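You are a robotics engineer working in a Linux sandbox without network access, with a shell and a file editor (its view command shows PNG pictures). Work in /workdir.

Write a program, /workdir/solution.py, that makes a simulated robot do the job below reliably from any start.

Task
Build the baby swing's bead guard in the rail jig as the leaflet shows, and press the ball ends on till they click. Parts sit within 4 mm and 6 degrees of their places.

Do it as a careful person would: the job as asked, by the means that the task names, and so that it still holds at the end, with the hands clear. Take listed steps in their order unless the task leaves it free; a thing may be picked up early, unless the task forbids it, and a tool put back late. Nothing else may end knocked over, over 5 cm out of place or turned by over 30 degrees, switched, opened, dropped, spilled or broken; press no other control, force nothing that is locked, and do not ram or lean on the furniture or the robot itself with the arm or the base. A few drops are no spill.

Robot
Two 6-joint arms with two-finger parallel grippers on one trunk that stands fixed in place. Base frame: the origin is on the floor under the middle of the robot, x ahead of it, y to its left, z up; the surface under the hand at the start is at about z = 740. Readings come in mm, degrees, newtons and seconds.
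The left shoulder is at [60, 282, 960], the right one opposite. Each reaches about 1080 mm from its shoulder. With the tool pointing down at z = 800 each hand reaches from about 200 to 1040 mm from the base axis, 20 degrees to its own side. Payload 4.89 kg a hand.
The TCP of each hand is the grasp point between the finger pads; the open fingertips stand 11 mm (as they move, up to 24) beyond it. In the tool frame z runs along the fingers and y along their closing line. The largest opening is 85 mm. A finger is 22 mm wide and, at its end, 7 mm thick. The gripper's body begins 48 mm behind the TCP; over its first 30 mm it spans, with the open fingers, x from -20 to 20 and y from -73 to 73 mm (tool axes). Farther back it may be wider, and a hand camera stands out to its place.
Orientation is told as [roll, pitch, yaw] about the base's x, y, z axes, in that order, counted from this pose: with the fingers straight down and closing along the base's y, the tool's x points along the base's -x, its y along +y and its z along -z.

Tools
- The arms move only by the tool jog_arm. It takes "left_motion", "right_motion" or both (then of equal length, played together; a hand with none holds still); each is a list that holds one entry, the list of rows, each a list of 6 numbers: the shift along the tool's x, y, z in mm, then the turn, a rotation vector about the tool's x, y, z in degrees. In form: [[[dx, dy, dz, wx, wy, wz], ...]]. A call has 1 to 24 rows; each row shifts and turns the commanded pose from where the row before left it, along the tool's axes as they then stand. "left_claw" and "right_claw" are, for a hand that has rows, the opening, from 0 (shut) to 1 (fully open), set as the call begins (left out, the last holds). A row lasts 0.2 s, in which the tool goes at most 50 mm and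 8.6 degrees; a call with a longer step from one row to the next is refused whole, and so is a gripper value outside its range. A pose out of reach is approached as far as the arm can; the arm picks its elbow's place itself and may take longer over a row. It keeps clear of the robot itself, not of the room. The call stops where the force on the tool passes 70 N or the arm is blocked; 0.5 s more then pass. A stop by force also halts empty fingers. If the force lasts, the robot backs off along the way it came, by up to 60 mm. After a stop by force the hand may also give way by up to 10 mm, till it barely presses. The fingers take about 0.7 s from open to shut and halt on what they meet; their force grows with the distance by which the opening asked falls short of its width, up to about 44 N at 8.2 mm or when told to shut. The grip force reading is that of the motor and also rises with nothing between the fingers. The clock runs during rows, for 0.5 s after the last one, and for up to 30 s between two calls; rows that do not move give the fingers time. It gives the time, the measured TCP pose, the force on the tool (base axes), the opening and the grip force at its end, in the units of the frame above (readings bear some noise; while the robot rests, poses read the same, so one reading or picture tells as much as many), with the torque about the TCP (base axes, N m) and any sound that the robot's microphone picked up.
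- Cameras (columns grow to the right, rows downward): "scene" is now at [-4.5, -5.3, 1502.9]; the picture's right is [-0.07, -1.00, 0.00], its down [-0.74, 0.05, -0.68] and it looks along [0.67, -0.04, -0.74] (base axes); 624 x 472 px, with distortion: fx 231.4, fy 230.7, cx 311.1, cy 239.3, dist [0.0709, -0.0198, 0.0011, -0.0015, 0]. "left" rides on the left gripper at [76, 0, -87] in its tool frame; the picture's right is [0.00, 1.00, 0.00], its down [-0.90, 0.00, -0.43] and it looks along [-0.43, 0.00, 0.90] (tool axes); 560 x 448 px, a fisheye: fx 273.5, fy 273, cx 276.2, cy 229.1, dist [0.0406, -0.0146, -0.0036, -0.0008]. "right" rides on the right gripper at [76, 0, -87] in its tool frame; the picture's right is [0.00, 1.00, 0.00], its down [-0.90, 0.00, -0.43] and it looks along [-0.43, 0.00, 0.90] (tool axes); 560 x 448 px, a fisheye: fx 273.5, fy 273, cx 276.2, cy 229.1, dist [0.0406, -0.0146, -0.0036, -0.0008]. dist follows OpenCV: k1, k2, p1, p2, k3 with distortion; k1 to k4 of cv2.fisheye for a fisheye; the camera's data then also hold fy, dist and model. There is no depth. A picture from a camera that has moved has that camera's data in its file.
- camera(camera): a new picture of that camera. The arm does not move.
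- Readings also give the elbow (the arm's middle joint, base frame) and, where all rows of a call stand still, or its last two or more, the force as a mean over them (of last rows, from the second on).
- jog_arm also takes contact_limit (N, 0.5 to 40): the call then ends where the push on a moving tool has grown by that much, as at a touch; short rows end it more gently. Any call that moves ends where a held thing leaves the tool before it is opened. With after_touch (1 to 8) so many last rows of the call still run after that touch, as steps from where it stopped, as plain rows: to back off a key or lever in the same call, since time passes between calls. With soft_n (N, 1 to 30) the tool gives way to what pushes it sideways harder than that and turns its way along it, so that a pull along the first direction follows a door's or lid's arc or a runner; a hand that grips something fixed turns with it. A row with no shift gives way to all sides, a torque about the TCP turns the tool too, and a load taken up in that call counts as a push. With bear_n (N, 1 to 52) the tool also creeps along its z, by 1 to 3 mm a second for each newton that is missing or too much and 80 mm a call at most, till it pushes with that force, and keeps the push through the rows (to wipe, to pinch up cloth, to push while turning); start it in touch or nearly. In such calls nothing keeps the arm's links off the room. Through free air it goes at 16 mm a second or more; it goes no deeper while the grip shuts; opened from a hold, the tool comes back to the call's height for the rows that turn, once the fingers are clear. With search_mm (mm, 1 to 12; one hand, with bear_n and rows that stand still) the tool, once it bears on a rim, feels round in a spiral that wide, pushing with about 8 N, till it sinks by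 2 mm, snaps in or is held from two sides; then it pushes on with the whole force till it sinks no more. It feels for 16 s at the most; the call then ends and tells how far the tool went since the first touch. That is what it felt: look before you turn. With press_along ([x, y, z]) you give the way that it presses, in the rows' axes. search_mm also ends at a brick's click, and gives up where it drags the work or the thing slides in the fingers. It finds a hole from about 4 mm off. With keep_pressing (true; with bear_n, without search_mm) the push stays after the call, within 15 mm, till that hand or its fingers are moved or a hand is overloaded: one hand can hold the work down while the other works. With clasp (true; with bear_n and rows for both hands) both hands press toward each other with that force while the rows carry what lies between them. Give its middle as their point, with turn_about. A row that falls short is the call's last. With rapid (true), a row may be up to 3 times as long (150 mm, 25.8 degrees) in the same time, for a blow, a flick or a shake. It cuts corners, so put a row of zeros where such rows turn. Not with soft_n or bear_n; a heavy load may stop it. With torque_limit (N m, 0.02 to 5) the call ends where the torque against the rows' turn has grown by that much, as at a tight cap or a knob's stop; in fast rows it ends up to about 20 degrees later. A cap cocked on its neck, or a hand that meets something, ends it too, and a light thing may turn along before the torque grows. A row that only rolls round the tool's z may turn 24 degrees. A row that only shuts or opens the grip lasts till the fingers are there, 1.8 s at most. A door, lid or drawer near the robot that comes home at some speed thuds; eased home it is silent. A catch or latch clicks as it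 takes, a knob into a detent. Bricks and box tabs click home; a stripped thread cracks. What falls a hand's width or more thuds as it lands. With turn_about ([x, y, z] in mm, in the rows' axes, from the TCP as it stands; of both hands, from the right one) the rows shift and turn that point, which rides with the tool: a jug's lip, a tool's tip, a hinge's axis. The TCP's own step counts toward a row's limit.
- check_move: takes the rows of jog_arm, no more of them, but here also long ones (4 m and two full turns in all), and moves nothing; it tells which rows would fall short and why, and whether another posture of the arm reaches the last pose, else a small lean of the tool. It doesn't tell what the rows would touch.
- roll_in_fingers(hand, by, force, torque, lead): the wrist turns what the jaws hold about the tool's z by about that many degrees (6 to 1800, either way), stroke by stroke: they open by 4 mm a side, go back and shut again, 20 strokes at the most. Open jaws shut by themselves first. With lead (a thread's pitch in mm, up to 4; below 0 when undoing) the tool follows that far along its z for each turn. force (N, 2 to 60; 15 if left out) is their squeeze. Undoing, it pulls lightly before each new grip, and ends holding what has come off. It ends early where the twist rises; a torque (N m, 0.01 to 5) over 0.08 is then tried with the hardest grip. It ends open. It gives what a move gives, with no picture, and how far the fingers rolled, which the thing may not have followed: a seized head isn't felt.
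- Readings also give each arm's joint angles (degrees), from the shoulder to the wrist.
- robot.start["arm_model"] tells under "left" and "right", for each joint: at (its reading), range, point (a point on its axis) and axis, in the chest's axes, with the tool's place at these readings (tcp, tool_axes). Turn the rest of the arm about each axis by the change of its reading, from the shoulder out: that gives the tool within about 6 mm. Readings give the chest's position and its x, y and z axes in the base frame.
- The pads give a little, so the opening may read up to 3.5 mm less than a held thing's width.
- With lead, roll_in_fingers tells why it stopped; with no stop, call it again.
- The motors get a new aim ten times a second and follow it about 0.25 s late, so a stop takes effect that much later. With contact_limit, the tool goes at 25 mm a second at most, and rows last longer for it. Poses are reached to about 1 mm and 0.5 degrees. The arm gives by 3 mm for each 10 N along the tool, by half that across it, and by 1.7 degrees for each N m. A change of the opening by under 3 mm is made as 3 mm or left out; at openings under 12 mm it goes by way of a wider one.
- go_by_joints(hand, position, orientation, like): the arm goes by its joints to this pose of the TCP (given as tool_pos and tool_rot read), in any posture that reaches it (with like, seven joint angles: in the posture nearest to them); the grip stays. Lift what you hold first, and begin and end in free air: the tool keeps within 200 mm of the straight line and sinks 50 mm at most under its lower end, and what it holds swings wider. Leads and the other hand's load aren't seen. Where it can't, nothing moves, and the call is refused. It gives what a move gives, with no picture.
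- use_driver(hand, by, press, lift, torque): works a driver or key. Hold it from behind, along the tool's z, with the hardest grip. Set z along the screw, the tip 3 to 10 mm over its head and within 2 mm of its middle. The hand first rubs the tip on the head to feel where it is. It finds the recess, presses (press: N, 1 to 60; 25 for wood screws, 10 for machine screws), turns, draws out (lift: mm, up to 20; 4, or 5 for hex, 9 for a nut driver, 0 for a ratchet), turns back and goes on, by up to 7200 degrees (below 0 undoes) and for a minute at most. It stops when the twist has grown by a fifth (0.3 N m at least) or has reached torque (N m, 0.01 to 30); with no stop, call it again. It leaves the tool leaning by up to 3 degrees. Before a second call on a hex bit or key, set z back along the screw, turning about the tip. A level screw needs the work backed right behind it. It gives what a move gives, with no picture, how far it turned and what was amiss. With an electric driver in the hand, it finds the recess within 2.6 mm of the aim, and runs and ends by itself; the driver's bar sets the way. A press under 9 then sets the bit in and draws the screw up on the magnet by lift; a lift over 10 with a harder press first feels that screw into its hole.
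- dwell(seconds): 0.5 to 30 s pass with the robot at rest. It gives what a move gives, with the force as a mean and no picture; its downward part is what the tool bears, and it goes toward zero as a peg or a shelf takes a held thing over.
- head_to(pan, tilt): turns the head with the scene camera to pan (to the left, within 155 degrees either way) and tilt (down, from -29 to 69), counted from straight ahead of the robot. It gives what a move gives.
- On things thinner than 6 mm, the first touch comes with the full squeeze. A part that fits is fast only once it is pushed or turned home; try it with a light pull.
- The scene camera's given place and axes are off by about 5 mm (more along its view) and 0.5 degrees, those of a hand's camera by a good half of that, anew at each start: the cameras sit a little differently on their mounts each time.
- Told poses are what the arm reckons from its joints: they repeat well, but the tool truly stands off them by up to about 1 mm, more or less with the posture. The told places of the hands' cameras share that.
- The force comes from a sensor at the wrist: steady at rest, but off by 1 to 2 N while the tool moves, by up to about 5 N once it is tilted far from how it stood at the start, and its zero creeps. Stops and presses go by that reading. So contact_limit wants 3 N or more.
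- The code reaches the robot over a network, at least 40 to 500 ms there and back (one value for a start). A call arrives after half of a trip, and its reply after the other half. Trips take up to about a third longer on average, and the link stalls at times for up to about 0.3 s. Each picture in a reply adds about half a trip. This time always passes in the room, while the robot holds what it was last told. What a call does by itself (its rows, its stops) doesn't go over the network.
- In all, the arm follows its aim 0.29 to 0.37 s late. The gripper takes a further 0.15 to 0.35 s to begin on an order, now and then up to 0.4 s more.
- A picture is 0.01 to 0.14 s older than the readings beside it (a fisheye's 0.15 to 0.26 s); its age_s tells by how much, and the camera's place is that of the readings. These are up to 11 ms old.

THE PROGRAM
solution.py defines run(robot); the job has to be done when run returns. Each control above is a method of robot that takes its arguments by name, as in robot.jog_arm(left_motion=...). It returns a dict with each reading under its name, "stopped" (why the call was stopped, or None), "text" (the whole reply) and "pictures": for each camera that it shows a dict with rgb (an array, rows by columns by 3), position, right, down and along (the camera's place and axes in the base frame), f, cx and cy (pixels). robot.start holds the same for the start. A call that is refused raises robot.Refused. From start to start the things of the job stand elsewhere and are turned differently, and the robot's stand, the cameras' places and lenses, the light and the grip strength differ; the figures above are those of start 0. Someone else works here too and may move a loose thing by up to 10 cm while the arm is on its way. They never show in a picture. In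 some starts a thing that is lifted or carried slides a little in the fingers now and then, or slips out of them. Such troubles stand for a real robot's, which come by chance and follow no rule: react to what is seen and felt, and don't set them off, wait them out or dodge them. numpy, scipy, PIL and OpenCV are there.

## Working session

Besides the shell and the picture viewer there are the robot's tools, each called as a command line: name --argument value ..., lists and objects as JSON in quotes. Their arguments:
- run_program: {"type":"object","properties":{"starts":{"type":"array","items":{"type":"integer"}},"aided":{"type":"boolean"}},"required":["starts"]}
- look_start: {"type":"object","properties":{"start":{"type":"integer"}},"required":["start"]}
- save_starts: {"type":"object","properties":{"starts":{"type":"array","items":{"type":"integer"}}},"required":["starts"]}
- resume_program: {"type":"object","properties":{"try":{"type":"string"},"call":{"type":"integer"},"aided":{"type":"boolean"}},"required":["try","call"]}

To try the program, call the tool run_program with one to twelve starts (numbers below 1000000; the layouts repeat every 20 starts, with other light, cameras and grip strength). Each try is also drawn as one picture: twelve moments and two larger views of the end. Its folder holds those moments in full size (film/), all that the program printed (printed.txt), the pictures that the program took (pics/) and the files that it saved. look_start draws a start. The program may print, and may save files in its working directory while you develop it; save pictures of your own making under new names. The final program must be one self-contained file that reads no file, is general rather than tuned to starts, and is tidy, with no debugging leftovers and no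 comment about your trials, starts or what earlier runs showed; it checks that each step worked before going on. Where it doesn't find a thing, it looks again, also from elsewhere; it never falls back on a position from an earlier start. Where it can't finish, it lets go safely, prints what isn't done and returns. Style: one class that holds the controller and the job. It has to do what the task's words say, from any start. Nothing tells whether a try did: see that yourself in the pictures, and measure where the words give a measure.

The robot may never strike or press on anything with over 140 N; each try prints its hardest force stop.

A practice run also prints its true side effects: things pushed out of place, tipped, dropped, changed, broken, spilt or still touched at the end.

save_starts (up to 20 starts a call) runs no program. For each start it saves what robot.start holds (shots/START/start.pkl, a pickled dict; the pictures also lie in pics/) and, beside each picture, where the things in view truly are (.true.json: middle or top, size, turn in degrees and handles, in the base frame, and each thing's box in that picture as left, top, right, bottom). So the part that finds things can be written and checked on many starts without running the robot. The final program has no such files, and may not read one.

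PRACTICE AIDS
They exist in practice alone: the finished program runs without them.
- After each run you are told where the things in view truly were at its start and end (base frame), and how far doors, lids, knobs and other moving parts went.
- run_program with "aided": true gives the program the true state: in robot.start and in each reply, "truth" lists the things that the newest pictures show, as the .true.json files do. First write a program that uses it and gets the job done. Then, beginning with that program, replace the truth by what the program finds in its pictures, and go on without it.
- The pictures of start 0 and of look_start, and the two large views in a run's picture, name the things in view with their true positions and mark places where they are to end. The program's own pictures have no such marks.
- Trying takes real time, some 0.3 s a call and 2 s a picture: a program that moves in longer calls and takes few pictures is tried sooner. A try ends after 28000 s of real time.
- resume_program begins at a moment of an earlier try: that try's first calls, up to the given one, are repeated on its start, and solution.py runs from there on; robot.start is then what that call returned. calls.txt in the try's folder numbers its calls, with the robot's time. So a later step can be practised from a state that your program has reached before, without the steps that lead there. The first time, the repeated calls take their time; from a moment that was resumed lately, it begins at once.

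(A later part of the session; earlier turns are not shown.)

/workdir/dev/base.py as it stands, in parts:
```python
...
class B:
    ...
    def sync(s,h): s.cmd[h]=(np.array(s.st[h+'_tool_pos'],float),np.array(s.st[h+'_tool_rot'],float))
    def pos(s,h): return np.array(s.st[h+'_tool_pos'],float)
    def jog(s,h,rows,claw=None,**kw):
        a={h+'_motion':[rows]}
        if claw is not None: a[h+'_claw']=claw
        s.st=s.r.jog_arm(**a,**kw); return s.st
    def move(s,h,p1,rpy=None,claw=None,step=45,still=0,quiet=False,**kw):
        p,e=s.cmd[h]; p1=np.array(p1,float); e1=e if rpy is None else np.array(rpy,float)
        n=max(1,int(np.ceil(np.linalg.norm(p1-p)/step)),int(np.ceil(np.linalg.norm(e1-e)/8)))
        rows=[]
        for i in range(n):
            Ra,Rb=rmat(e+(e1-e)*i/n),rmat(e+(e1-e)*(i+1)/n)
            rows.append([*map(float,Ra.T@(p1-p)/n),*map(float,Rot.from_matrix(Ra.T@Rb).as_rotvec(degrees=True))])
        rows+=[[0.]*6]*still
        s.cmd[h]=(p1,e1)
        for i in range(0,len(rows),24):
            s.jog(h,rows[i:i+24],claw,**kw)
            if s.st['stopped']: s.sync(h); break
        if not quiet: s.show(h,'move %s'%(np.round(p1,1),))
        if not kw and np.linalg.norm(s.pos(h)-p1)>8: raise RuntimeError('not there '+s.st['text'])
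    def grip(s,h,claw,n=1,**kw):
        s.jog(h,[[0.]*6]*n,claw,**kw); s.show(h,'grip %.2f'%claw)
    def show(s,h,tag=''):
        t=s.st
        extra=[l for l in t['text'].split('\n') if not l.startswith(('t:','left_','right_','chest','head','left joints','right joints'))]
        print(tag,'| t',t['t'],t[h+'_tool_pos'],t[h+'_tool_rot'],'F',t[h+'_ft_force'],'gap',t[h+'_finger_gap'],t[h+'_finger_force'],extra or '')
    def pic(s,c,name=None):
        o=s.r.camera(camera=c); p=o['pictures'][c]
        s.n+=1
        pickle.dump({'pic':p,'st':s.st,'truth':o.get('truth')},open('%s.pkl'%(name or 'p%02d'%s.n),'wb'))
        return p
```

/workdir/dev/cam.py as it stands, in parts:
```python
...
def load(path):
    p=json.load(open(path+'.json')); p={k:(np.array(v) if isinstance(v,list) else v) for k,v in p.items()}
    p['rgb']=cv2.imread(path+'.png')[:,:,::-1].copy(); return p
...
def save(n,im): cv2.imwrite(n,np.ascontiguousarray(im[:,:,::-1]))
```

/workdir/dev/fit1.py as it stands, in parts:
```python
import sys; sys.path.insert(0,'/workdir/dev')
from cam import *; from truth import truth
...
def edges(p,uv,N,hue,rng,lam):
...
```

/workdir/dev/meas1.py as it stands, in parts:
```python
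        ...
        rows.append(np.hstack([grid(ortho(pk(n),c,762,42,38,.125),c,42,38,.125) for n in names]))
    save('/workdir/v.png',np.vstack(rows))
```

```bash
cd /workdir; head -14 runs/006_start0/printed.txt | cut -c1-250; cat > dev/sheet.py <<'EOF'
import sys; sys.path.insert(0,'/workdir/dev')
from cam import *
run=sys.argv[1]; names=sys.argv[2:]
ims=[]
for n in names:
    im=(pickle.load(open(f'{run}/{n}.pkl','rb'))['pic']['rgb'] if not n[0].isdigit() else load(f'{run}/pics/{n}')['rgb'])
    im=cv2.resize(im if 'scene' in n else im[::-1,::-1].copy(),(560,448)); cv2.putText(im,n,(5,20),0,.6,(255,255,0),2); ims.append(im)
c=min(3,len(ims))
while len(ims)%c: ims.append(np.zeros_like(ims[0]))
save('/workdir/v.png',np.vstack([np.hstack(ims[i:i+c]) for i in range(0,len(ims),c)]))
EOF
python3 dev/sheet.py runs/006_start0 rail_above rail_grip rail_held sp0_grip sp0_held sp2_done
```

```text
move [ 550.  450. 1050.] | t 1.9 [550.0, 450.3, 1050.2] [-0.1, -0.3, 0.0] F [0.7, -0.3, 0.4] gap 85.1 0.0 
move [ 674.   24. 1000.] | t 5.6 [674.6, 22.9, 999.7] [0.1, -0.2, 86.7] F [0.2, 0.1, 0.1] gap 85.1 0.2 
move [674.  24. 850.] | t 8.0 [673.4, 24.2, 850.2] [0.1, -0.2, 86.6] F [-0.2, 0.1, 0.3] gap 47.2 0.0 
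move [674.  24. 768.] | t 9.8 [673.4, 24.3, 768.4] [0.1, -0.2, 86.6] F [0.0, -0.5, 1.0] gap 47.2 0.0 
grip 0.00 | t 11.8 [673.4, 24.4, 768.0] [0.2, -0.2, 86.7] F [0.2, -0.2, 0.2] gap 30.1 44.2 
move [674.  24. 820.] | t 13.3 [673.5, 24.1, 820.0] [0.1, -0.2, 86.6] F [-0.2, 0.3, 0.7] gap 0.0 34.3 ['stopped in row 3 (right hand): the held thing left the tool; the commanded pose is now the measured one']
move [750.  -20.4 820. ] | t 14.8 [750.5, -20.2, 820.2] [0.1, -0.1, 89.8] F [-0.1, 0.3, 0.3] gap 0.0 35.5 
move [750.  -20.4 798. ] | t 16.3 [750.4, -20.1, 798.6] [0.1, -0.1, 89.8] F [-0.1, 0.8, 0.5] gap 0.0 36.0 
move [750.  -20.4 776. ] | t 18.7 [750.0, -19.6, 775.9] [0.1, -0.1, 89.8] F [-0.5, -0.1, 0.5] gap 0.0 34.9 
grip 0.55 | t 20.4 [750.0, -19.6, 776.0] [0.1, -0.1, 89.8] F [-0.3, -0.1, 0.4] gap 47.2 0.1 
move [750.  -20.4 950. ] | t 21.9 [750.0, -20.1, 949.6] [0.1, -0.1, 89.8] F [-0.3, -0.2, 0.0] gap 47.2 0.2 
move [ 700.6 -259.1  950. ] | t 25.7 [700.4, -259.3, 950.1] [0.0, 0.0, -8.5] F [0.0, 0.7, 0.1] gap 34.4 0.1 
move [ 700.6 -259.1  868. ] | t 27.6 [701.0, -259.2, 868.2] [0.0, 0.0, -8.5] F [-0.3, 0.2, 0.6] gap 34.4 0.1 
grip 0.00 | t 29.1 [701.0, -259.3, 868.2] [0.0, 0.0, -8.5] F [-0.3, 0.1, 0.4] gap 9.9 43.8 
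```

View /workdir/v.png

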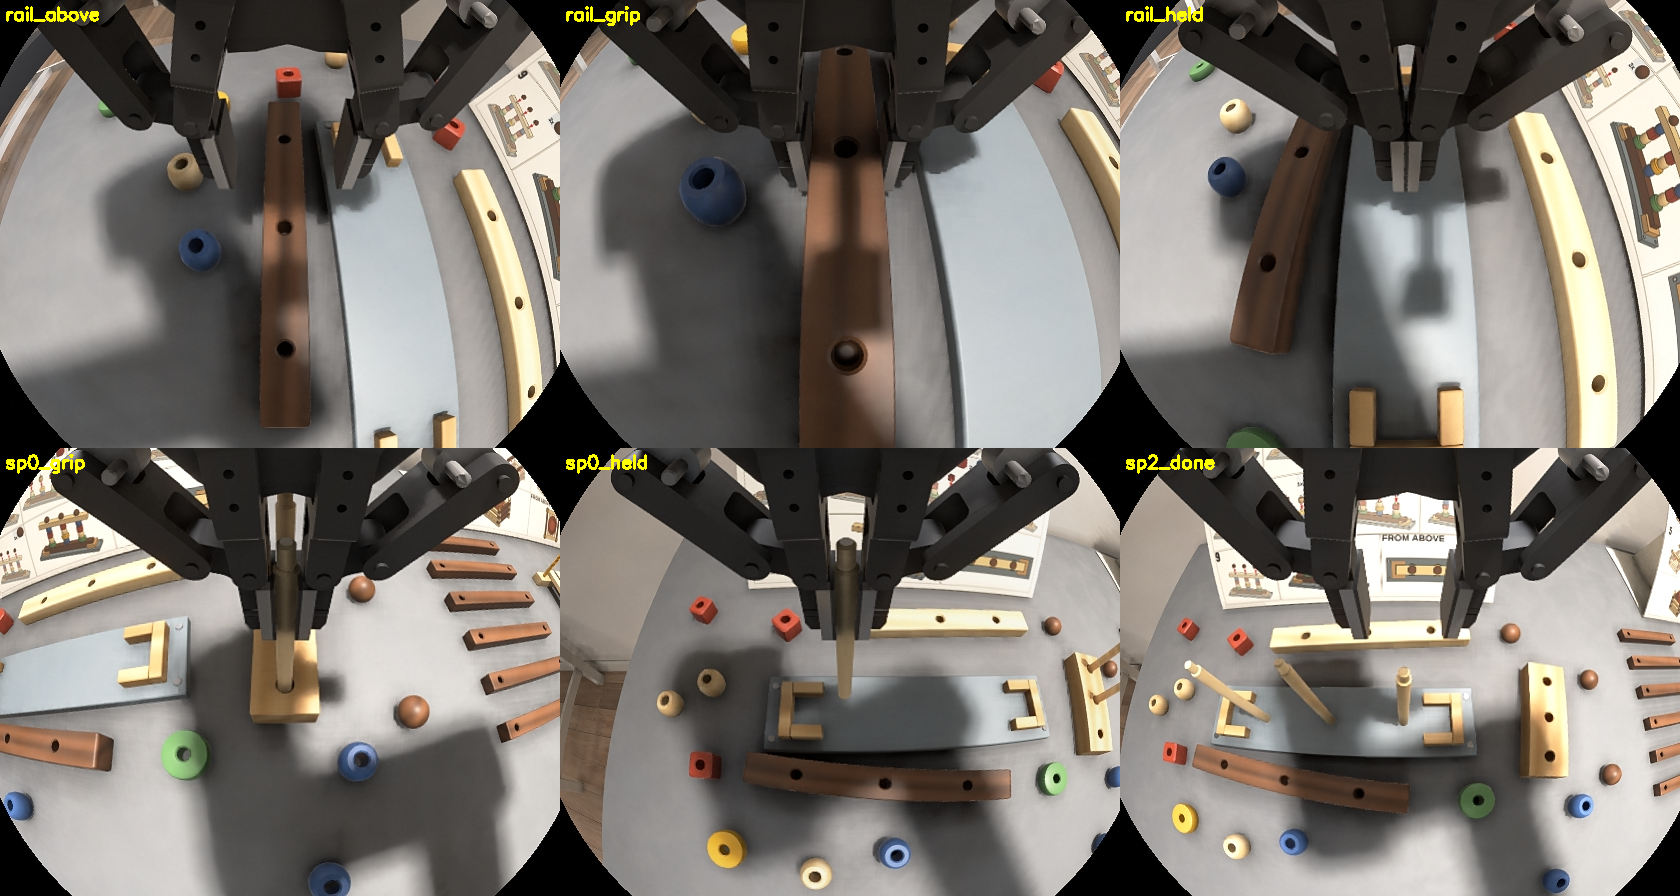

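```bash
cd /workdir; cat > dev/vis.py <<'EOF'
from types import SimpleNamespace

import cv2
import numpy as np
from scipy.optimize import least_squares
from scipy.spatial.transform import Rotation

# ---------------------------------------------------------------- geometry

TABLE = 740.0
UP = np.array([0.0, 0.0, 1.0])
TOOL_AT_REST = np.diag([-1.0, 1.0, -1.0])


def vec(*values):
    return np.array(values, float)


def turn(rotvec):
    return Rotation.from_rotvec(rotvec, degrees=True).as_matrix()


def about_z(angle):
    return turn([0, 0, angle])


def tool_axes(rpy):
    return Rotation.from_euler("xyz", rpy, degrees=True).as_matrix() @ TOOL_AT_REST


def heading(direction):
    return float(np.degrees(np.arctan2(direction[1], direction[0])))


def wrap(angle, period=360.0):
    return (angle + period / 2) % period - period / 2


def unit(v):
    return v / (np.linalg.norm(v, axis=-1, keepdims=True) + 1e-12)


def at_height(point, z):
    return vec(point[0], point[1], z)


def revolve(profile, sides=40):
    angles = np.arange(sides) * 2 * np.pi / sides
    return np.array([[r * np.cos(a), r * np.sin(a), z] for r, z in profile for a in angles])


def barrel(r_mid, r_end, height):
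    return revolve([(r_mid - (r_mid - r_end) * s * s, s * height / 2) for s in np.linspace(-1, 1, 9)])


def box(xs, ys, zs):
    return np.array([[x, y, z] for x in xs for y in ys for z in zs], float)


def rounded_box(size, radius):
    lats = np.radians([-90, -60, -30, 0, 30, 60, 90])
    ball = revolve([(radius * np.cos(a), radius * np.sin(a)) for a in lats], 12)
    corners = box(*[(radius - s / 2, s / 2 - radius) for s in size])
    return np.unique(np.round([c + p for c in corners for p in ball if (c * p).min() > -1e-6], 4), axis=0)


def finger_reach(gap):
    """How far the fingertips stand beyond the TCP at this opening."""
    return 11.0 + 57.0 * (np.sqrt(1 - ((gap / 2 - 5) / 57.0) ** 2) - 0.753)


# ---------------------------------------------------------------- the parts

def kind(hue, height, width, solids):
    return SimpleNamespace(hue=hue, height=height, width=width, solids=solids)


def jig_pockets():
    blocks = []
    for end in (-1, 1):
        blocks.append(box((end * 131.2, end * 142.8), (-27.8, 27.8), (-7, 6.4)))
        blocks += [box((end * 101.2, end * 131.2), (s * 16.2, s * 27.8), (-7, 6.4)) for s in (-1, 1)]
    return blocks


SHAFT = revolve([(5, -73.5), (5, 62.5)], 20)
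PEG = revolve([(3.5, 62.5), (3.5, 73.5)], 20)
KINDS = {
    "green": kind(138, 16, 39, [barrel(19.4, 18, 15.8)]),
    "yellow": kind(80, 16, 39, [barrel(19.4, 18, 15.8)]),
    "blue": kind(-119, 26, 29, [barrel(14.4, 11, 26)]),
    "plain": kind(70, 26, 29, [barrel(14.4, 11, 26)]),
    "red": kind(39, 26, 26, [rounded_box((25.7, 25.7, 25.7), 3)]),
    "ball": kind(50, 22, 26, [revolve([(13 * np.cos(a), 13 * np.sin(a)) for a in np.radians(np.arange(-60, 91, 10))])]),
    "dark rail": kind(50, 26, 30, [rounded_box((259.4, 29.7, 25.8), 1.5)]),
    "pale rail": kind(70, 20, 30, [rounded_box((259.4, 29.7, 19.8), 1.5)]),
    "spindle": kind(70, 147, 10, [SHAFT, PEG]),
    "jig": kind(68, 14, 56, jig_pockets()),
    "stand": kind(68, 28, 50, [box((-67.4, 67.4), (-25, 25), (-14, 13.5))]),
}


def thing(name, centre, axes=None):
    return SimpleNamespace(name=name, centre=np.array(centre, float), axes=np.eye(3) if axes is None else axes)


# ---------------------------------------------------------------- pictures

def project(view, points):
    x, y, z = np.moveaxis((np.asarray(points, float) - view.origin) @ view.axes, -1, 0)
    k = view.dist
    if view.fisheye:
        r = np.hypot(x, y) + 1e-9
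        t = np.arctan2(r, z)
        t2 = np.minimum(t * t, 1.7)
        s = t * (1 + t2 * (k[0] + t2 * (k[1] + t2 * (k[2] + t2 * k[3])))) / r
        u, v = x * s, y * s
    else:
        x, y = x / np.maximum(z, 1), y / np.maximum(z, 1)
        r2 = np.minimum(x * x + y * y, 3.5)
        s = 1 + r2 * (k[0] + r2 * (k[1] + r2 * k[4]))
        u = x * s + 2 * k[2] * x * y + k[3] * (r2 + 2 * x * x)
        v = y * s + k[2] * (r2 + 2 * y * y) + 2 * k[3] * x * y
    return np.stack([u, v], -1) * view.focal + view.middle


def sample(image, uv, mode=cv2.INTER_LINEAR):
    grid = np.asarray(uv, np.float32)
    grid = grid if grid.ndim == 3 else grid.reshape(1, -1, 2)
    out = cv2.remap(image, grid[..., 0], grid[..., 1], mode)
    return out if np.ndim(uv) == 3 else out[0]


def make_view(picture, gap=None, tcp=None, tool=None):
    view = SimpleNamespace(
        rgb=np.asarray(picture["rgb"], np.float32), dist=picture["dist"], fisheye=picture["model"] == "fisheye",
        focal=vec(picture["f"], picture["fy"]), middle=vec(picture["cx"], picture["cy"]), tcp=tcp, tool=tool)
    view.told = (np.array(picture["position"], float), np.stack([picture[k] for k in ("right", "down", "along")], 1))
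    view.origin, view.axes = view.told
    view.open = np.zeros(view.rgb.shape[:2], np.uint8)
    view.open[3:-3, 3:-3] = 1
    if gap is not None:
        mask_gripper(view, gap)
    r, g, b = np.moveaxis(view.rgb, -1, 0)
    view.colour = np.dstack([r - g, (r + g) / 2 - b, (r + g + b) / 3])
    return view


def correct(view, mount):
    """Apply a camera's mounting error (shift in mm, turn in degrees, in its own axes)."""
    origin, axes = view.told
    view.origin, view.axes = origin + axes @ mount[:3], axes @ turn(mount[3:])
    return view


def mask_gripper(view, gap):
    rows, cols = np.indices(view.open.shape)
    view.open[np.hypot(cols - view.middle[0], rows - view.middle[1]) > 283] = 0
    view.open[385:] = 0
    tip = finger_reach(gap)
    for side in (-1, 1):
        inner = side * (gap / 2 - 1)
        pad = box((-12, 12.5), (inner, side * (gap / 2 + 12)), (tip - 60, tip + 2.5))
        links = box((-20, 20), (side * (gap / 2 + 2), side * 90), (tip - 60, tip - 36))
        for solid in (pad, links):
            uv = project(view, view.tcp + solid @ view.tool.T)
            cv2.fillConvexPoly(view.open, cv2.convexHull(np.round(uv).astype(np.int32)), 0)


def placed(item):
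    return [solid @ item.axes.T + item.centre for solid in KINDS[item.name].solids]


def outline(view, solids, spacing=2.5):
    """Points along the outline of a union of convex solids, their pixels and the outward normals there."""
    ahead = unit(np.vstack(solids).mean(0) - view.origin)
    across = unit(np.cross(ahead, [0.3, 0.1, 0.2]))
    plane = np.stack([across, np.cross(ahead, across)], 1) * view.focal[0]
    flats = [(s - view.origin) @ plane / np.maximum((s - view.origin) @ ahead, 5)[:, None] for s in solids]
    hulls = [cv2.convexHull(f.astype(np.float32), returnPoints=False).ravel() for f in flats]
    points, tangents = [], []
    for i, (solid, flat, hull) in enumerate(zip(solids, flats, hulls)):
        start, end = hull, np.roll(hull, -1)
        lengths = np.linalg.norm(flat[end] - flat[start], axis=1)
        run = np.r_[0, np.cumsum(lengths)]
        count = min(int(run[-1] / spacing) + 8, 400)
        along = (np.arange(count) + 0.5) * run[-1] / count
        edge = np.searchsorted(run, along) - 1
        share = ((along - run[edge]) / lengths[edge])[:, None]
        a, b = start[edge], end[edge]
        spot, keep = flat[a] + share * (flat[b] - flat[a]), np.ones(count, bool)
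        for j, (other, ring) in enumerate(zip(flats, hulls)):
            if j != i:
                side = unit(np.roll(other[ring], -1, 0) - other[ring])
                offset = spot[:, None] - other[ring]
                keep &= (offset[..., 0] * side[:, 1] - offset[..., 1] * side[:, 0]).max(1) > 1.5
        points.append((solid[a] + share * (solid[b] - solid[a]))[keep])
        tangents.append(unit(solid[b] - solid[a])[keep])
    points, tangents = np.vstack(points), np.vstack(tangents)
    uv = project(view, points)
    step = unit(project(view, points + 0.1 * tangents) - uv)
    return points, uv, np.stack([step[:, 1], -step[:, 0]], 1)


def find_edges(view, uv, normals, hue, reach):
    """Along each normal, the offset at which the thing's colour ends, and how sharply it does."""
    t = np.arange(-reach - 0.75, reach + 0.76, 0.25)
    line = uv[:, None] + t[None, :, None] * normals[:, None]
    sideways = 0.7 * normals[:, None, ::-1] * [-1, 1]
    profile = sum(sample(view.colour, line + s * sideways, cv2.INTER_CUBIC) for s in (-1, 0, 1)) / 3
    fall, t = profile[:, :-6] - profile[:, 6:], t[3:-3]
    score = fall[..., :2] @ [np.cos(np.radians(hue)), np.sin(np.radians(hue))] + 0.2 * np.abs(fall[..., 2])
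    rows = np.arange(len(uv))
    best = np.clip((score * (1 - 0.3 * (t / reach) ** 2)).argmax(1), 1, len(t) - 2)
    a, b, c = score[rows, best - 1], score[rows, best], score[rows, best + 1]
    return t[best] + 0.25 * np.clip(0.5 * (a - c) / np.minimum(a - 2 * b + c, -1e-6), -1, 1), b


def fit(views, guess, slack, frame=np.eye(3), reaches=(6, 4, 2.5, 2, 2), pivot=None):
    """Move a thing till its outline lies on the pictures' edges.

    slack: how far it may be off along and about the axes of frame (mm, degrees; 0 holds it).
    The result's support is the share of its outline that met an edge, seen the share in view."""
    item, hue = thing(guess.name, guess.centre, guess.axes), KINDS[guess.name].hue
    slack, total = np.array(slack, float), np.zeros(6)
    arm = np.zeros(3) if pivot is None else (pivot - guess.centre) @ guess.axes
    item.support = item.seen = 0.0
    for reach in reaches:
        rows, offsets, strengths, count = [], [], [], 0
        hinge = item.centre + item.axes @ arm
        for view in views:
            points, uv, normals = outline(view, placed(item))
            count += len(uv)
            keep = sample(view.open, uv, cv2.INTER_NEAREST) > 0 if len(uv) else np.zeros(0, bool)
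            if keep.sum() < 4:
                continue
            points, uv, normals = points[keep], uv[keep], normals[keep]
            offset, strength = find_edges(view, uv, normals, hue, reach)
            pull = np.stack([((project(view, points + 0.1 * e) - uv) * normals).sum(1) * 10 for e in np.eye(3)], 1)
            rows.append(np.c_[pull @ frame, np.radians(np.cross(points - hinge, pull) @ frame)] * slack)
            offsets.append(offset)
            strengths.append(strength)
        if not rows:
            item.support = item.seen = 0.0
            return item
        rows, offsets, strengths = np.vstack(rows), np.concatenate(offsets), np.concatenate(strengths)
        step, sharp = np.zeros(6), np.clip(strengths / 8, 0.01, 1) ** 2
        for _ in range(8):
            weight = sharp / (1 + ((offsets - rows @ step) / (reach / 5)) ** 2)
            normal = rows.T @ (rows * weight[:, None]) + np.eye(6)
            step = np.linalg.solve(normal, rows.T @ (weight * offsets) - total)
        total += step
        move = step * slack
        item.axes = turn(frame @ move[3:]) @ item.axes
        item.centre = hinge + frame @ move[:3] - item.axes @ arm
        item.support = float(np.mean((np.abs(offsets - rows @ step) < 0.8) & (strengths > 3.5)))
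        item.seen = len(offsets) / count
    return item
EOF
cat > dev/exp_common.py <<'EOF'
MOUNT={'right':np.array([1.5,0.35,1.3,-.14,-.17,.15]),'left':np.array([1.0,1.6,-.95,.28,-.01,-.11])}
class E(B):
    def view(s,h,name=None):
        p=s.pic(h,name); st=s.st
        return correct(make_view(p,st[h+'_finger_gap'],s.pos(h),tool_axes(st[h+'_tool_rot'])),MOUNT[h])
    def truth(s,name): return [t for t in s.st['truth'] if t['name'].startswith(name)]
    def lost(s): return s.st['stopped'] and 'left the tool' in s.st['stopped']
def desc(t): return '%s c %s yaw %.2f up %s sup %.2f seen %.2f'%(t.name,t.centre.round(2),heading(t.axes[:,0]),np.degrees(t.axes[:2,2]).round(2),t.support,t.seen)
def inhand(v,t): return ((t.centre-v.tcp)@v.tool).round(2)
EOF
cat dev/vis.py dev/base.py dev/exp_common.py > solution.py; cat >> solution.py <<'EOF'
def run(robot):
    b=E(robot); h='right'
    b.move('left',[550,450,1050],(0,0,0))
    b.move(h,[674,24,1000],(0,0,86.65))
    rail=thing('dark rail',[674,24,753],about_z(86.65))
    for k in range(3):
        b.move(h,at_height(rail.centre,850),(0,0,heading(rail.axes[:,0])),claw=.55,still=2)
        v=b.view(h); rail=fit([v],rail,[10,10,0,0,0,5],reaches=(15,10,6,4,2,2)); print(desc(rail))
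        b.move(h,at_height(rail.centre,800),(0,0,heading(rail.axes[:,0])))
        b.move(h,at_height(rail.centre,768),step=20)
        b.grip(h,0)
        v=b.view(h,'rail_grip%d'%k); r=fit([v],rail,[10,10,0,0,0,5]); print(desc(r),inhand(v,r))
        b.move(h,at_height(rail.centre,820),step=20)
        if b.lost(): continue
        b.move(h,[750,-20,820],(0,0,90),still=2)
        if b.lost(): continue
        break
    v=b.view(h,'rail_held'); r=fit([v],thing('dark rail',v.tcp-[0,0,15],about_z(90)),[3,1,3,1,3,1],frame=v.tool); print(desc(r),inhand(v,r))
    b.move(h,[750,-20,798],still=2)
    b.move(h,[750,-20,776],contact_limit=6,step=3)
    b.grip(h,.55)
    b.move(h,[750,-20,850],still=2)
    v=b.view(h,'rail_done'); v0=v
    b.move(h,[750,-20,950]); b.move(h,[790,-20,950],(0,0,0),still=2)
    v=b.view(h,'rail_done2')
    rail=fit([v,v0],thing('dark rail',[750,-20,765],about_z(90)),[3,3,0,0,0,3]); print(desc(rail),b.truth('dark'))
    a=np.radians(-8.6); u=np.array([np.cos(a),np.sin(a),0])
    for k,(s,y) in enumerate(((-45,80),(0,0),(45,-80))):
        c=np.array([745.1,-265.8,0])+s*u
        T=rail.centre+y*rail.axes[:,0]
        b.move(h,c+[0,0,950],(0,0,-8.6),claw=.4,still=2)
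        v=b.view(h,'sp%d_above'%k); sp=fit([v],thing('spindle',c+[0,0,821.5]),[3,3,0,0,0,0]); print(desc(sp))
        b.move(h,c+[0,0,868],step=20)
        b.grip(h,0)
        b.move(h,c+[0,0,930],step=15)
        if b.lost(): return
        b.move(h,at_height(T,930),(0,0,0),still=2)
        if b.lost(): return
        v=b.view(h,'sp%d_held'%k); sp=fit([v],thing('spindle',v.tcp-[0,0,46.5]),[3,1,1,1,3,0],frame=v.tool); print(desc(sp),inhand(v,sp))
        b.move(h,at_height(T,904),still=2)
        b.move(h,at_height(T,870),contact_limit=5,step=3)
        b.pic(h,'sp%d_in'%k)
        if b.pos(h)[2]>893:
            b.jog(h,[[0]*6]*2,bear_n=8,search_mm=3); b.show(h,'search'); b.sync(h)
            b.move(h,b.pos(h)*[1,1,0]+[0,0,870],contact_limit=5,step=3)
        b.move(h,b.pos(h)-[0,0,12],contact_limit=20,step=1)
        b.move(h,b.pos(h)+[0,0,3],still=2)
        b.grip(h,.4)
        b.move(h,b.pos(h)*[1,1,0]+[0,0,960],step=20)
        b.pic(h,'sp%d_done'%k); print(b.truth('guard'))
EOF
```

```text
(no output)
```

run_program --starts '[0]' --aided true

```text
start 0: the program ran to its end; ended at 116 s after 68 calls; force stops 0; side effects: none; picture: runs/007_start0/film.png
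truly, at the start (base frame, mm): dark bottom rail middle [673.0, 24.0, 753.0], turned -93.0 degrees; green disc bead middle [661.0, -177.0, 748.0], turned 57.0 degrees; blue barrel bead middle [637.0, -304.0, 753.0], turned -110.0 degrees; green disc bead middle [476.0, 209.0, 748.0], turned 24.0 degrees; plain barrel bead middle [753.0, 257.0, 753.0], turned 1.0 degrees; yellow disc bead middle [607.0, 173.0, 748.0], turned 5.0 degrees; plain barrel bead middle [593.0, 86.0, 753.0], turned 28.0 degrees; red cube bead middle [854.0, 127.0, 753.0], turned 47.0 degrees; plain barrel bead middle [780.0, 208.0, 753.0], turned 65.0 degrees; red cube bead middle [883.0, 245.0, 753.0], turned 68.0 degrees; blue barrel bead middle [612.0, 15.0, 753.0], turned -100.0 degrees; red cube bead middle [689.0, 200.0, 753.0], turned 93.0 degrees; blue barrel bead middle [552.0, -268.0, 753.0], turned 64.0 degrees; pale top rail middle [861.0, -54.0, 750.0], turned -88.0 degrees; guard spindle middle [700.0, -259.0, 821.0], turned -99.0 degrees; guard spindle middle [745.0, -266.0, 821.0], turned -99.0 degrees
truly, at the end (base frame, mm): dark bottom rail middle [749.0, -20.0, 765.0], turned -90.0 degrees; green disc bead middle [661.0, -177.0, 748.0], turned 57.0 degrees; blue barrel bead middle [637.0, -304.0, 753.0], turned -110.0 degrees; green disc bead middle [476.0, 209.0, 748.0], turned 24.0 degrees; plain barrel bead middle [753.0, 257.0, 753.0], turned 1.0 degrees; yellow disc bead middle [607.0, 173.0, 748.0], turned 5.0 degrees; plain barrel bead middle [593.0, 86.0, 753.0], turned 28.0 degrees; red cube bead middle [854.0, 127.0, 753.0], turned 47.0 degrees; plain barrel bead middle [780.0, 208.0, 753.0], turned 65.0 degrees; red cube bead middle [883.0, 245.0, 753.0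], turned 68.0 degrees; blue barrel bead middle [612.0, 15.0, 753.0], turned -100.0 degrees; red cube bead middle [689.0, 200.0, 753.0], turned 93.0 degrees; blue barrel bead middle [552.0, -268.0, 753.0], turned 64.0 degrees; pale top rail middle [861.0, -54.0, 750.0], turned -88.0 degrees; guard spindle middle [749.0, 60.0, 830.0], turned -90.0 degrees; guard spindle middle [749.0, -20.0, 830.0], turned -83.0 degrees
3.7 [790.6, -273.0, 952.1] [-0.7, 0.3, -8.5] F [-0.1, 0.0, 0.8] gap 34.4 0.1 
spindle c [ 788.89 -272.03  821.5 ] yaw 0.00 up [0. 0.] sup 0.57 seen 1.00
move [ 789.6 -272.5  868. ] | t 95.6 [789.7, -273.8, 870.3] [-0.7, 0.3, -8.5] F [-0.2, 0.3, 0.6] gap 34.4 0.1 
grip 0.00 | t 97.1 [789.7, -273.8, 870.1] [-0.6, 0.3, -8.5] F [-0.2, 0.6, 0.6] gap 9.9 43.2 
move [ 789.6 -272.5  930. ] | t 98.8 [789.5, -273.3, 932.4] [-0.7, 0.7, -8.5] F [0.1, 0.1, 0.2] gap 9.9 43.8 
move [ 750.3 -100.8  930. ] | t 100.7 [750.4, -101.0, 930.3] [-0.5, 0.7, 0.2] F [-0.2, 0.0, 0.3] gap 9.9 43.7 
spindle c [ 749.2  -101.07  883.66] yaw 0.01 up [0.19 0.7 ] sup 0.94 seen 0.56 [ 0.63  0.34 46.65]
move [ 750.3 -100.8  904. ] | t 102.2 [750.2, -101.2, 904.3] [-0.5, 0.7, 0.2] F [-0.5, 0.1, 0.3] gap 9.9 43.9 
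move [ 750.3 -100.8  870. ] | t 103.8 [750.5, -101.2, 897.9] [-0.2, 0.5, 0.2] F [-0.4, 0.6, 1.2] gap 9.9 44.4 ["stopped in row 5 (right hand): the force on the tool changed by as much as was asked; the commanded pose now lies on the row's line, as far along as the tool got"]
search | t 107.5 [750.4, -100.1, 879.1] [0.3, 0.9, 0.2] F [-0.1, 0.3, 1.3] gap 9.9 43.7 ['the right tool went since the first touch: [-0.3, 0.5, -18.4]', 'stopped in row 2 (right hand): it sank and bears again, or is held from two sides; the commanded pose is now the measured one']
move [ 750.4 -100.1  870. ] | t 108.6 [750.4, -100.1, 879.1] [0.3, 0.9, 0.2] F [-0.1, -0.1, 1.2] gap 9.9 42.7 ["stopped in row 3 (right hand): the force on the tool changed by as much as was asked; the commanded pose now lies on the row's line, as far along as the tool got"]
move [ 750.4 -100.1  867.1] | t 111.8 [751.5, -100.2, 879.0] [0.3, 0.7, 0.2] F [0.6, 0.5, 1.2] gap 9.9 43.6 ["stopped in row 12 (right hand): the force on the tool changed by as much as was asked; the commanded pose now lies on the row's line, as far along as the tool got"]
move [ 751.5 -100.2  882. ] | t 113.1 [751.2, -100.2, 881.1] [0.3, 0.8, 0.2] F [0.5, -0.1, 0.2] gap 9.9 44.2 
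grip 0.40 | t 114.6 [751.2, -100.2, 881.1] [0.3, 0.8, 0.2] F [-0.1, -0.1, 0.3] gap 34.4 0.1 
move [ 751.2 -100.2  960. ] | t 116.1 [750.7, -100.2, 959.6] [0.3, 0.8, 0.2] F [-0.6, -0.1, 0.1] gap 34.4 0.0 
[{'name': 'guard spindle', 'centre': [749.0, 60.0, 830.0], 'size': [10.0, 10.0, 147.0], 'yaw': -90.0, 'tilt': 0, 'foot_top_z': [757.0, 904.0]}, {'name': 'guard spindle', 'centre': [749.0, -20.0, 830.0], 'size': [10.0, 10.0, 147.0], 'yaw': -83.0, 'tilt': 0, 'foot_top_z': [757.0, 904.0]}]
```

```bash
cd /workdir; cut -c1-260 $(ls -d runs/*|tail -1)/printed.txt | head -48
```

```text
move [ 550.  450. 1050.] | t 1.9 [550.0, 450.3, 1050.2] [-0.1, -0.3, 0.0] F [0.7, -0.3, 0.4] gap 85.1 0.0 
move [ 674.   24. 1000.] | t 5.6 [674.6, 22.9, 999.7] [0.1, -0.2, 86.7] F [0.2, 0.1, 0.1] gap 85.1 0.2 
move [674.  24. 850.] | t 8.4 [673.5, 24.2, 849.2] [0.1, -0.2, 86.6] F [-0.2, 0.5, 0.6] gap 47.2 0.0 
dark rail c [673.96  25.03 753.  ] yaw 86.54 up [0. 0.] sup 0.93 seen 1.00
move [674.  25. 800.] | t 9.7 [674.0, 24.5, 799.8] [0.1, -0.2, 86.7] F [-0.2, -0.4, 0.5] gap 47.2 0.1 
move [674.  25. 768.] | t 10.8 [674.0, 24.6, 768.1] [0.1, -0.2, 86.7] F [0.1, 0.0, 0.8] gap 47.2 0.0 
grip 0.00 | t 12.7 [673.9, 24.5, 767.7] [0.1, -0.2, 86.6] F [-0.4, 0.3, 1.1] gap 30.1 43.8 
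dark rail c [674.34  25.24 753.  ] yaw 86.54 up [0. 0.] sup 0.99 seen 0.44 [-0.71 -0.42 14.7 ]
move [674.  25. 820.] | t 14.2 [673.6, 24.7, 820.2] [0.1, -0.2, 86.6] F [0.1, 0.1, -1.6] gap 30.1 43.8 
move [750. -20. 820.] | t 15.7 [750.0, -20.5, 819.8] [-0.1, -0.1, 90.1] F [-0.3, 0.3, -1.1] gap 30.1 43.8 
dark rail c [750.82 -20.56 804.88] yaw 89.89 up [ 0.13 -0.44] sup 0.63 seen 0.41 [ 0.09 -0.8  14.93]
move [750. -20. 798.] | t 17.2 [750.1, -20.2, 797.3] [-0.1, -0.1, 90.1] F [-0.9, 0.4, -1.8] gap 30.1 43.6 
move [750. -20. 776.] | t 19.6 [749.8, -19.8, 779.8] [-0.1, -0.1, 90.1] F [-0.8, 0.3, 1.3] gap 30.1 43.8 ["stopped in row 8 (right hand): the force on the tool changed by as much as was asked; the commanded pose now lies on the row's line, as far along as the 
grip 0.55 | t 20.9 [749.7, -19.9, 779.8] [-0.1, -0.1, 90.1] F [-0.8, 0.0, 0.0] gap 46.4 0.1 
move [750. -20. 850.] | t 22.4 [749.7, -19.9, 850.3] [-0.1, -0.1, 90.1] F [-0.2, 0.6, 0.2] gap 46.4 0.1 
move [750. -20. 950.] | t 23.9 [750.6, -19.9, 949.2] [-0.1, -0.1, 90.1] F [-0.1, 0.0, -0.3] gap 46.4 0.1 
move [790. -20. 950.] | t 27.4 [790.8, -19.6, 949.8] [-0.1, 0.1, 0.0] F [-1.1, 0.3, 0.1] gap 46.4 0.1 
dark rail c [750.22 -20.81 765.  ] yaw 90.03 up [0. 0.] sup 0.72 seen 1.00 [{'name': 'dark bottom rail', 'centre': [750.0, -20.0, 765.0], 'size': [260.0, 30.0, 26.0], 'yaw': -90.0, 'tilt': 0, 'foot_top_z': [752.0, 778.0]}]
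move [ 700.6 -259.1  950. ] | t 29.8 [701.0, -258.7, 950.6] [0.1, 0.2, -8.4] F [-0.2, 0.5, 0.2] gap 34.4 0.0 
spindle c [ 699.97 -258.97  821.5 ] yaw 0.00 up [0. 0.] sup 0.36 seen 1.00
move [ 700.6 -259.1  868. ] | t 31.7 [701.1, -258.5, 869.0] [0.1, 0.3, -8.5] F [-0.7, 0.1, 0.5] gap 34.4 0.0 
grip 0.00 | t 33.4 [701.2, -258.6, 868.7] [0.1, 0.2, -8.4] F [-0.5, 0.1, 0.6] gap 9.9 43.4 
move [ 700.6 -259.1  930. ] | t 35.1 [701.2, -258.6, 930.5] [0.1, 0.3, -8.4] F [0.2, 0.1, 0.5] gap 9.9 44.0 
move [750.2  59.2 930. ] | t 37.8 [750.2, 59.7, 929.3] [0.0, 0.3, -0.3] F [-0.1, -0.1, 0.0] gap 9.9 43.7 
spindle c [748.52  59.89 882.4 ] yaw 0.00 up [-0.74  0.12] sup 0.97 seen 0.59 [ 1.43  0.18 46.91]
move [750.2  59.2 904. ] | t 39.3 [750.8, 59.7, 903.6] [-0.2, 0.1, 0.2] F [-0.9, -0.1, 0.1] gap 9.9 43.7 
move [750.2  59.2 870. ] | t 42.3 [750.6, 59.9, 877.6] [-0.2, 0.1, 0.2] F [-0.5, 0.2, 0.8] gap 9.9 43.8 ["stopped in row 12 (right hand): the force on the tool changed by as much as was asked; the commanded pose now lies on the row's line, as far along as the 
move [750.6  59.9 865.6] | t 45.8 [750.9, 59.9, 877.6] [-0.2, 0.0, 0.2] F [1.2, 0.2, 1.3] gap 9.9 43.7 ["stopped in row 12 (right hand): the force on the tool changed by as much as was asked; the commanded pose now lies on the row's line, as far along as the t
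move [750.9  59.9 880.6] | t 47.1 [750.1, 60.1, 879.6] [-0.2, 0.0, 0.2] F [0.1, -0.1, -0.2] gap 9.9 44.2 
grip 0.40 | t 48.4 [750.2, 60.1, 879.6] [-0.2, 0.0, 0.2] F [0.1, 0.0, -0.2] gap 34.4 0.1 
move [750.2  60.1 960. ] | t 49.9 [749.6, 59.9, 959.3] [-0.2, 0.1, 0.2] F [-0.4, -0.2, -0.1] gap 34.4 0.0 
[{'name': 'guard spindle', 'centre': [749.0, 59.0, 830.0], 'size': [10.0, 10.0, 147.0], 'yaw': -90.0, 'tilt': 0, 'foot_top_z': [757.0, 904.0]}, {'name': 'guard spindle', 'centre': [745.0, -266.0, 821.0], 'size': [10.0, 10.0, 147.0], 'yaw': -99.0, 'tilt': 0, 'f
move [ 745.1 -265.8  950. ] | t 53.0 [743.0, -266.3, 948.8] [0.1, 0.0, -9.0] F [-0.3, 0.3, 0.0] gap 34.4 0.0 
spindle c [ 744.47 -265.57  821.5 ] yaw 0.00 up [0. 0.] sup 0.67 seen 1.00
move [ 745.1 -265.8  868. ] | t 54.9 [743.1, -266.2, 867.1] [0.1, 0.0, -9.0] F [-0.5, 0.5, 0.2] gap 34.4 0.1 
grip 0.00 | t 56.4 [743.1, -266.2, 867.0] [0.2, 0.0, -9.0] F [-0.3, 0.6, 0.1] gap 9.9 43.8 
move [ 745.1 -265.8  930. ] | t 58.1 [743.0, -266.5, 928.9] [0.1, 0.0, -9.0] F [0.1, 0.2, -0.3] gap 9.9 44.1 
move [750.2 -20.8 930. ] | t 60.4 [749.3, -21.2, 929.3] [-0.1, 0.2, -0.4] F [-0.1, -0.1, 0.4] gap 9.9 44.1 
spindle c [749.32 -21.24 882.57] yaw 0.00 up [-1.58  0.04] sup 0.94 seen 0.57 [-1.800e-01  4.000e-02  4.672e+01]
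move [750.2 -20.8 904. ] | t 61.9 [749.7, -21.1, 903.1] [-0.1, 0.2, -0.4] F [-0.8, 0.0, 0.3] gap 9.9 43.7 
move [750.2 -20.8 870. ] | t 63.7 [749.0, -20.8, 894.7] [-0.1, 0.2, -0.4] F [-0.2, 0.1, 0.8] gap 9.9 44.3 ["stopped in row 6 (right hand): the force on the tool changed by as much as was asked; the commanded pose now lies on the row's line, as far along as the
search | t 82.5 [750.1, -22.5, 875.4] [0.6, -0.5, -0.9] F [0.6, 3.0, 7.3] gap 9.9 43.7 ['the right tool went since the first touch: [0.8, -1.8, -0.6]']
move [750.1 -22.5 870. ] | t 83.8 [750.2, -22.7, 875.6] [0.6, -0.2, -0.4] F [0.5, 2.5, 0.9] gap 9.9 43.8 ["stopped in row 2 (right hand): the force on the tool changed by as much as was asked; the commanded pose now lies on the row's line, as far along as the 
move [750.2 -22.7 863.6] | t 86.9 [749.9, -22.9, 875.5] [0.8, -0.5, -0.4] F [0.5, 2.4, 1.3] gap 9.9 44.0 ["stopped in row 12 (right hand): the force on the tool changed by as much as was asked; the commanded pose now lies on the row's line, as far along as the
move [749.9 -22.9 878.5] | t 88.2 [749.1, -23.0, 876.4] [0.8, -0.1, -0.4] F [0.9, 2.3, -1.1] gap 9.9 44.5 
grip 0.40 | t 89.5 [749.1, -24.2, 877.5] [-0.2, -0.1, -0.4] F [-0.3, -0.2, 0.1] gap 34.4 0.1 
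move [749.1 -24.2 960. ] | t 91.2 [749.2, -24.0, 959.3] [-0.2, 0.0, -0.4] F [-0.4, 0.2, 0.0] gap 34.4 0.0 
[{'name': 'guard spindle', 'centre': [750.0, 59.0, 830.0], 'size': [10.0, 10.0, 147.0], 'yaw': -90.0, 'tilt': 0, 'foot_top_z': [757.0, 904.0]}, {'name': 'guard spindle', 'centre': [750.0, -21.0, 830.0], 'size': [10.0, 10.0, 147.0], 'yaw': -83.0, 'tilt': 0, 'fo
```

```bash
cd /workdir; python3 - <<'EOF'
s=open('dev/base.py').read()
s=s.replace("""            if s.st['stopped']: s.sync(h); break
""","""            if s.st['stopped']:
                if "row's line" in s.st['stopped']:
                    d=(p1-p)/np.linalg.norm(p1-p); s.cmd[h]=(p+d*((s.pos(h)-p)@d),e1)
                else: s.sync(h)
                break
""")
s=s.replace("    def grip(","""    def exact(s,h,p1,rpy):
        s.move(h,p1,rpy,still=2,quiet=True)
        for k in range(3):
            e=s.pos(h)-p1; r=np.array(s.st[h+'_tool_rot'])-rpy
            if abs(e).max()<.7 and abs(r).max()<.4: break
            s.cmd[h]=(s.cmd[h][0]+e*(abs(e)>=.7),s.cmd[h][1]+r*(abs(r)>=.4))
            s.move(h,p1,rpy,still=1,quiet=True)
        s.show(h,'exact(%d) %s'%(k,np.round(p1,1)))
    def grip(""")
s=s.replace("extra=[l for","extra=[l[:75] for")
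open('dev/base.py','w').write(s)
EOF
cat dev/vis.py dev/base.py dev/exp_common.py > solution.py; cat >> solution.py <<'EOF'
def run(robot):
    b=E(robot)
    S=[np.array([749.8,59.6,904]),np.array([749.8,-20.4,904]),np.array([749.8,-100.4,904])]
    jobs=[('right','green',(661,-177),2,0,(0,0)),('right','blue',(612,15),1,0,(1.5,0)),('left','green',(476,209),0,0,(0,1.5)),
      ('left','plain',(593,86),2,0,(-2.5,0)),('left','yellow',(607,173),1,0,(0,0)),('left','plain',(753,257),0,0,(0,-2.5)),
      ('left','red',(689,200),2,93,(0,0)),('left','plain',(780,208),1,0,(0,0)),('left','red',(854,127),0,47,(0,0)),
      ('left','red',(883,245),1,68,(0,0)),('right','blue',(637,-304),0,0,(0,0)),('right','blue',(552,-268),2,0,(0,0))]
    top=[778.]*3; last='right'
    for n,(h,name,xy,k,yaw,off) in enumerate(jobs):
        print('---',n,h,name,k,off)
        if h!=last: b.move(last,[550,450*(1 if last=='left' else -1),1050],(0,0,0),quiet=True)
        last=h; K=KINDS[name]; yaw=wrap(yaw,90)
        t=thing(name,[*xy,740+K.height/2],about_z(yaw))
        b.move(h,[*xy,965],(0,0,yaw),claw=(K.width+16)/85,quiet=True)
        b.move(h,[*xy,825],still=2,quiet=True)
        v=b.view(h,'b%d_above'%n); t=fit([v],t,[10,10,0,0,0,10*(name=='red')],reaches=(10,6,4,2,2)); print(desc(t))
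        yaw=heading(t.axes[:,0])
        b.exact(h,at_height(t.centre,800),(0,0,yaw))
        b.move(h,at_height(t.centre,767),step=20,quiet=True)
        b.grip(h,0)
        v=b.view(h,'b%d_grip'%n); t=fit([v],t,[3,3,0,0,0,3*(name=='red')]); print(desc(t),inhand(v,t))
        c=inhand(v,t)
        b.move(h,at_height(t.centre,960),quiet=True)
        if b.lost(): print('LOST',b.st['text']); return
        b.move(h,at_height(S[k],960),(0,0,0),still=2,quiet=True)
        if b.lost(): print('LOST',b.st['text']); return
        v=b.view(h,'b%d_held'%n); t=fit([v],thing(name,v.tcp+v.tool@c),[3,1,3,0,0,0],frame=v.tool); print(desc(t),inhand(v,t))
        sp=fit([v],thing('spindle',S[k]-[0,0,73.5]),[1,1,0,1,1,0],pivot=S[k]-[0,0,147]); print(desc(sp),(sp.centre+73.5*sp.axes[:,2]).round(1))
        P=S[k]-v.tool@c*[1,1,0]+[*off,0]
        b.exact(h,at_height(P,937),(0,0,0))
        b.move(h,at_height(P,max(862,top[k]+27-2)),contact_limit=6,step=5)
        if b.pos(h)[2]>max(870,top[k]+27+4):
            b.jog(h,[[0]*6]*2,bear_n=8,search_mm=3); b.show(h,'search'); b.sync(h)
        b.pic(h,'b%d_low'%n)
        b.grip(h,(K.width+12)/85,2)
        b.move(h,at_height(b.cmd[h][0],965),quiet=True)
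        top[k]+=K.height
        print([ (t['name'][:4],t['centre'],t['tilt']) for t in b.st['truth'] if abs(t['centre'][0]-750)<8 and abs(t['centre'][1]-S[k][1])<8])
    b.pic(h,'end')
EOF
```

```text
(no output)
```

resume_program --try "runs/007_start0" --call 68 --aided true

```text
start 0: the program ran to its end; ended at 383 s after 192 calls; force stops 0; side effects: none; picture: runs/008_start0/film.png
truly, at the start (base frame, mm): dark bottom rail middle [673.0, 24.0, 753.0], turned -93.0 degrees; green disc bead middle [661.0, -177.0, 748.0], turned 57.0 degrees; blue barrel bead middle [637.0, -304.0, 753.0], turned -110.0 degrees; green disc bead middle [476.0, 209.0, 748.0], turned 24.0 degrees; plain barrel bead middle [753.0, 257.0, 753.0], turned 1.0 degrees; yellow disc bead middle [607.0, 173.0, 748.0], turned 5.0 degrees; plain barrel bead middle [593.0, 86.0, 753.0], turned 28.0 degrees; red cube bead middle [854.0, 127.0, 753.0], turned 47.0 degrees; plain barrel bead middle [780.0, 208.0, 753.0], turned 65.0 degrees; red cube bead middle [883.0, 245.0, 753.0], turned 68.0 degrees; blue barrel bead middle [612.0, 15.0, 753.0], turned -100.0 degrees; red cube bead middle [689.0, 200.0, 753.0], turned 93.0 degrees; blue barrel bead middle [552.0, -268.0, 753.0], turned 64.0 degrees; pale top rail middle [861.0, -54.0, 750.0], turned -88.0 degrees; guard spindle middle [700.0, -259.0, 821.0], turned -99.0 degrees; guard spindle middle [745.0, -266.0, 821.0], turned -99.0 degrees
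truly, at the end (base frame, mm): dark bottom rail middle [749.0, -20.0, 765.0], turned -90.0 degrees; green disc bead middle [749.0, -100.0, 786.0], turned 55.0 degrees; blue barrel bead middle [750.0, 59.0, 859.0], turned -110.0 degrees; green disc bead middle [749.0, 60.0, 786.0], turned 25.0 degrees; plain barrel bead middle [749.0, 60.0, 807.0], turned 2.0 degrees; yellow disc bead middle [749.0, -20.0, 812.0], turned 8.0 degrees; plain barrel bead middle [749.0, -99.0, 807.0], turned 37.0 degrees; red cube bead middle [750.0, 60.0, 833.0], turned 90.0 degrees; plain barrel bead middle [749.0, -20.0, 833.0], turned 65.0 degrees; red cube bead middle [750.0, -20.0, 859.0], turned 90.0 degrees; blue barrel bead middle [749.0, -20.0, 791.0], turned -102.0 degrees; red cube bead middle [749.0, -100.0, 833.0], turned 89.0 degrees; blue barrel bead middle [750.0, -100.0, 859.0], turned 64.0 degrees; pale top rail middle [861.0, -54.0, 750.0], turned -88.0 degrees; guard spindle middle [750.0, 60.0, 830.0], turned -94.0 degrees; guard spindle middle [749.0, -20.0, 830.0], turned -80.0 degrees
ip 0.45 | t 331.2 [750.6, -20.5, 872.8] [0.1, 0.1, -0.2] F [0.3, -0.6, 1.1] gap 38.1 0.1 
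[('dark', [749.0, -20.0, 765.0], 0), ('yell', [749.0, -20.0, 812.0], 0), ('plai', [749.0, -20.0, 833.0], 0), ('red ', [750.0, -20.0, 859.0], 0), ('blue', [749.0, -20.0, 791.0], 0), ('guar', [749.0, -20.0, 830.0], 0)]
--- 10 right blue 0 (0, 0)
blue c [ 636.42 -303.17  753.  ] yaw 0.00 up [0. 0.] sup 0.75 seen 1.00
exact(1) [ 636.4 -303.2  800. ] | t 343.5 [636.0, -303.4, 799.6] [0.2, 0.1, 0.2] F [-0.6, 0.8, 0.5] gap 45.1 0.1 
grip 0.00 | t 346.7 [635.7, -303.7, 766.5] [0.2, 0.2, 0.2] F [-0.5, 0.1, 1.2] gap 28.8 43.8 
blue c [ 636.52 -303.14  753.  ] yaw 0.00 up [0. 0.] sup 0.91 seen 0.62 [-0.87  0.51 13.5 ]
blue c [749.2   59.53 946.04] yaw 0.00 up [0. 0.] sup 0.85 seen 0.65 [-1.25  0.08 13.95]
spindle c [751.06  59.99 830.5 ] yaw -0.00 up [0.62 0.14] sup 0.43 seen 1.00 [751.9  60.2 904. ]
exact(1) [749.  59. 937.] | t 354.1 [749.0, 59.3, 937.5] [0.1, 0.2, 0.2] F [-0.7, 0.4, 0.3] gap 28.8 43.3 
move [749.  59. 871.] | t 357.6 [749.4, 59.4, 872.3] [0.1, 0.1, 0.2] F [-0.7, -0.4, 2.4] gap 28.8 44.1 
grip 0.48 | t 359.2 [749.2, 59.3, 871.4] [0.1, 0.1, 0.2] F [-0.7, 0.6, 0.4] gap 41.6 0.1 
[('blue', [750.0, 59.0, 859.0], 0), ('gree', [749.0, 60.0, 786.0], 0), ('plai', [749.0, 60.0, 807.0], 0), ('red ', [750.0, 60.0, 833.0], 0), ('guar', [750.0, 60.0, 830.0], 1)]
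--- 11 right blue 2 (0, 0)
blue c [ 552.22 -268.09  753.  ] yaw 0.00 up [0. 0.] sup 0.88 seen 1.00
exact(1) [ 552.2 -268.1  800. ] | t 367.7 [552.2, -267.8, 800.2] [0.2, 0.1, 0.2] F [-0.4, 0.8, 0.8] gap 45.6 0.0 
grip 0.00 | t 370.3 [552.5, -267.7, 766.9] [0.2, 0.2, 0.2] F [-0.7, -0.4, 0.5] gap 28.8 44.0 
blue c [ 551.72 -267.59  753.  ] yaw 0.00 up [0. 0.] sup 0.93 seen 0.62 [ 0.73  0.06 13.9 ]
blue c [749.93 -99.62 944.97] yaw 0.00 up [0. 0.] sup 0.84 seen 0.62 [-0.55 -0.07 14.43]
spindle c [ 748.99 -100.05  830.5 ] yaw 0.00 up [-0.56  0.26] sup 0.59 seen 1.00 [748.3 -99.7 904. ]
exact(0) [ 750.6 -100.5  937. ] | t 376.0 [750.7, -100.3, 937.1] [0.1, 0.2, 0.2] F [-1.2, 0.4, 0.1] gap 28.8 44.0 
move [ 750.6 -100.5  871. ] | t 379.7 [750.3, -99.9, 872.6] [0.1, 0.2, 0.2] F [-0.4, 0.8, 1.3] gap 28.8 43.5 ['stopped in row 14 (right hand): the force on the tool changed by as much as']
grip 0.48 | t 381.4 [750.3, -99.9, 872.6] [0.1, 0.2, 0.2] F [-0.3, 0.5, 0.7] gap 41.3 0.0 
[('gree', [749.0, -100.0, 786.0], 0), ('plai', [749.0, -99.0, 807.0], 0), ('red ', [749.0, -100.0, 833.0], 0), ('blue', [750.0, -100.0, 859.0], 0)]
```

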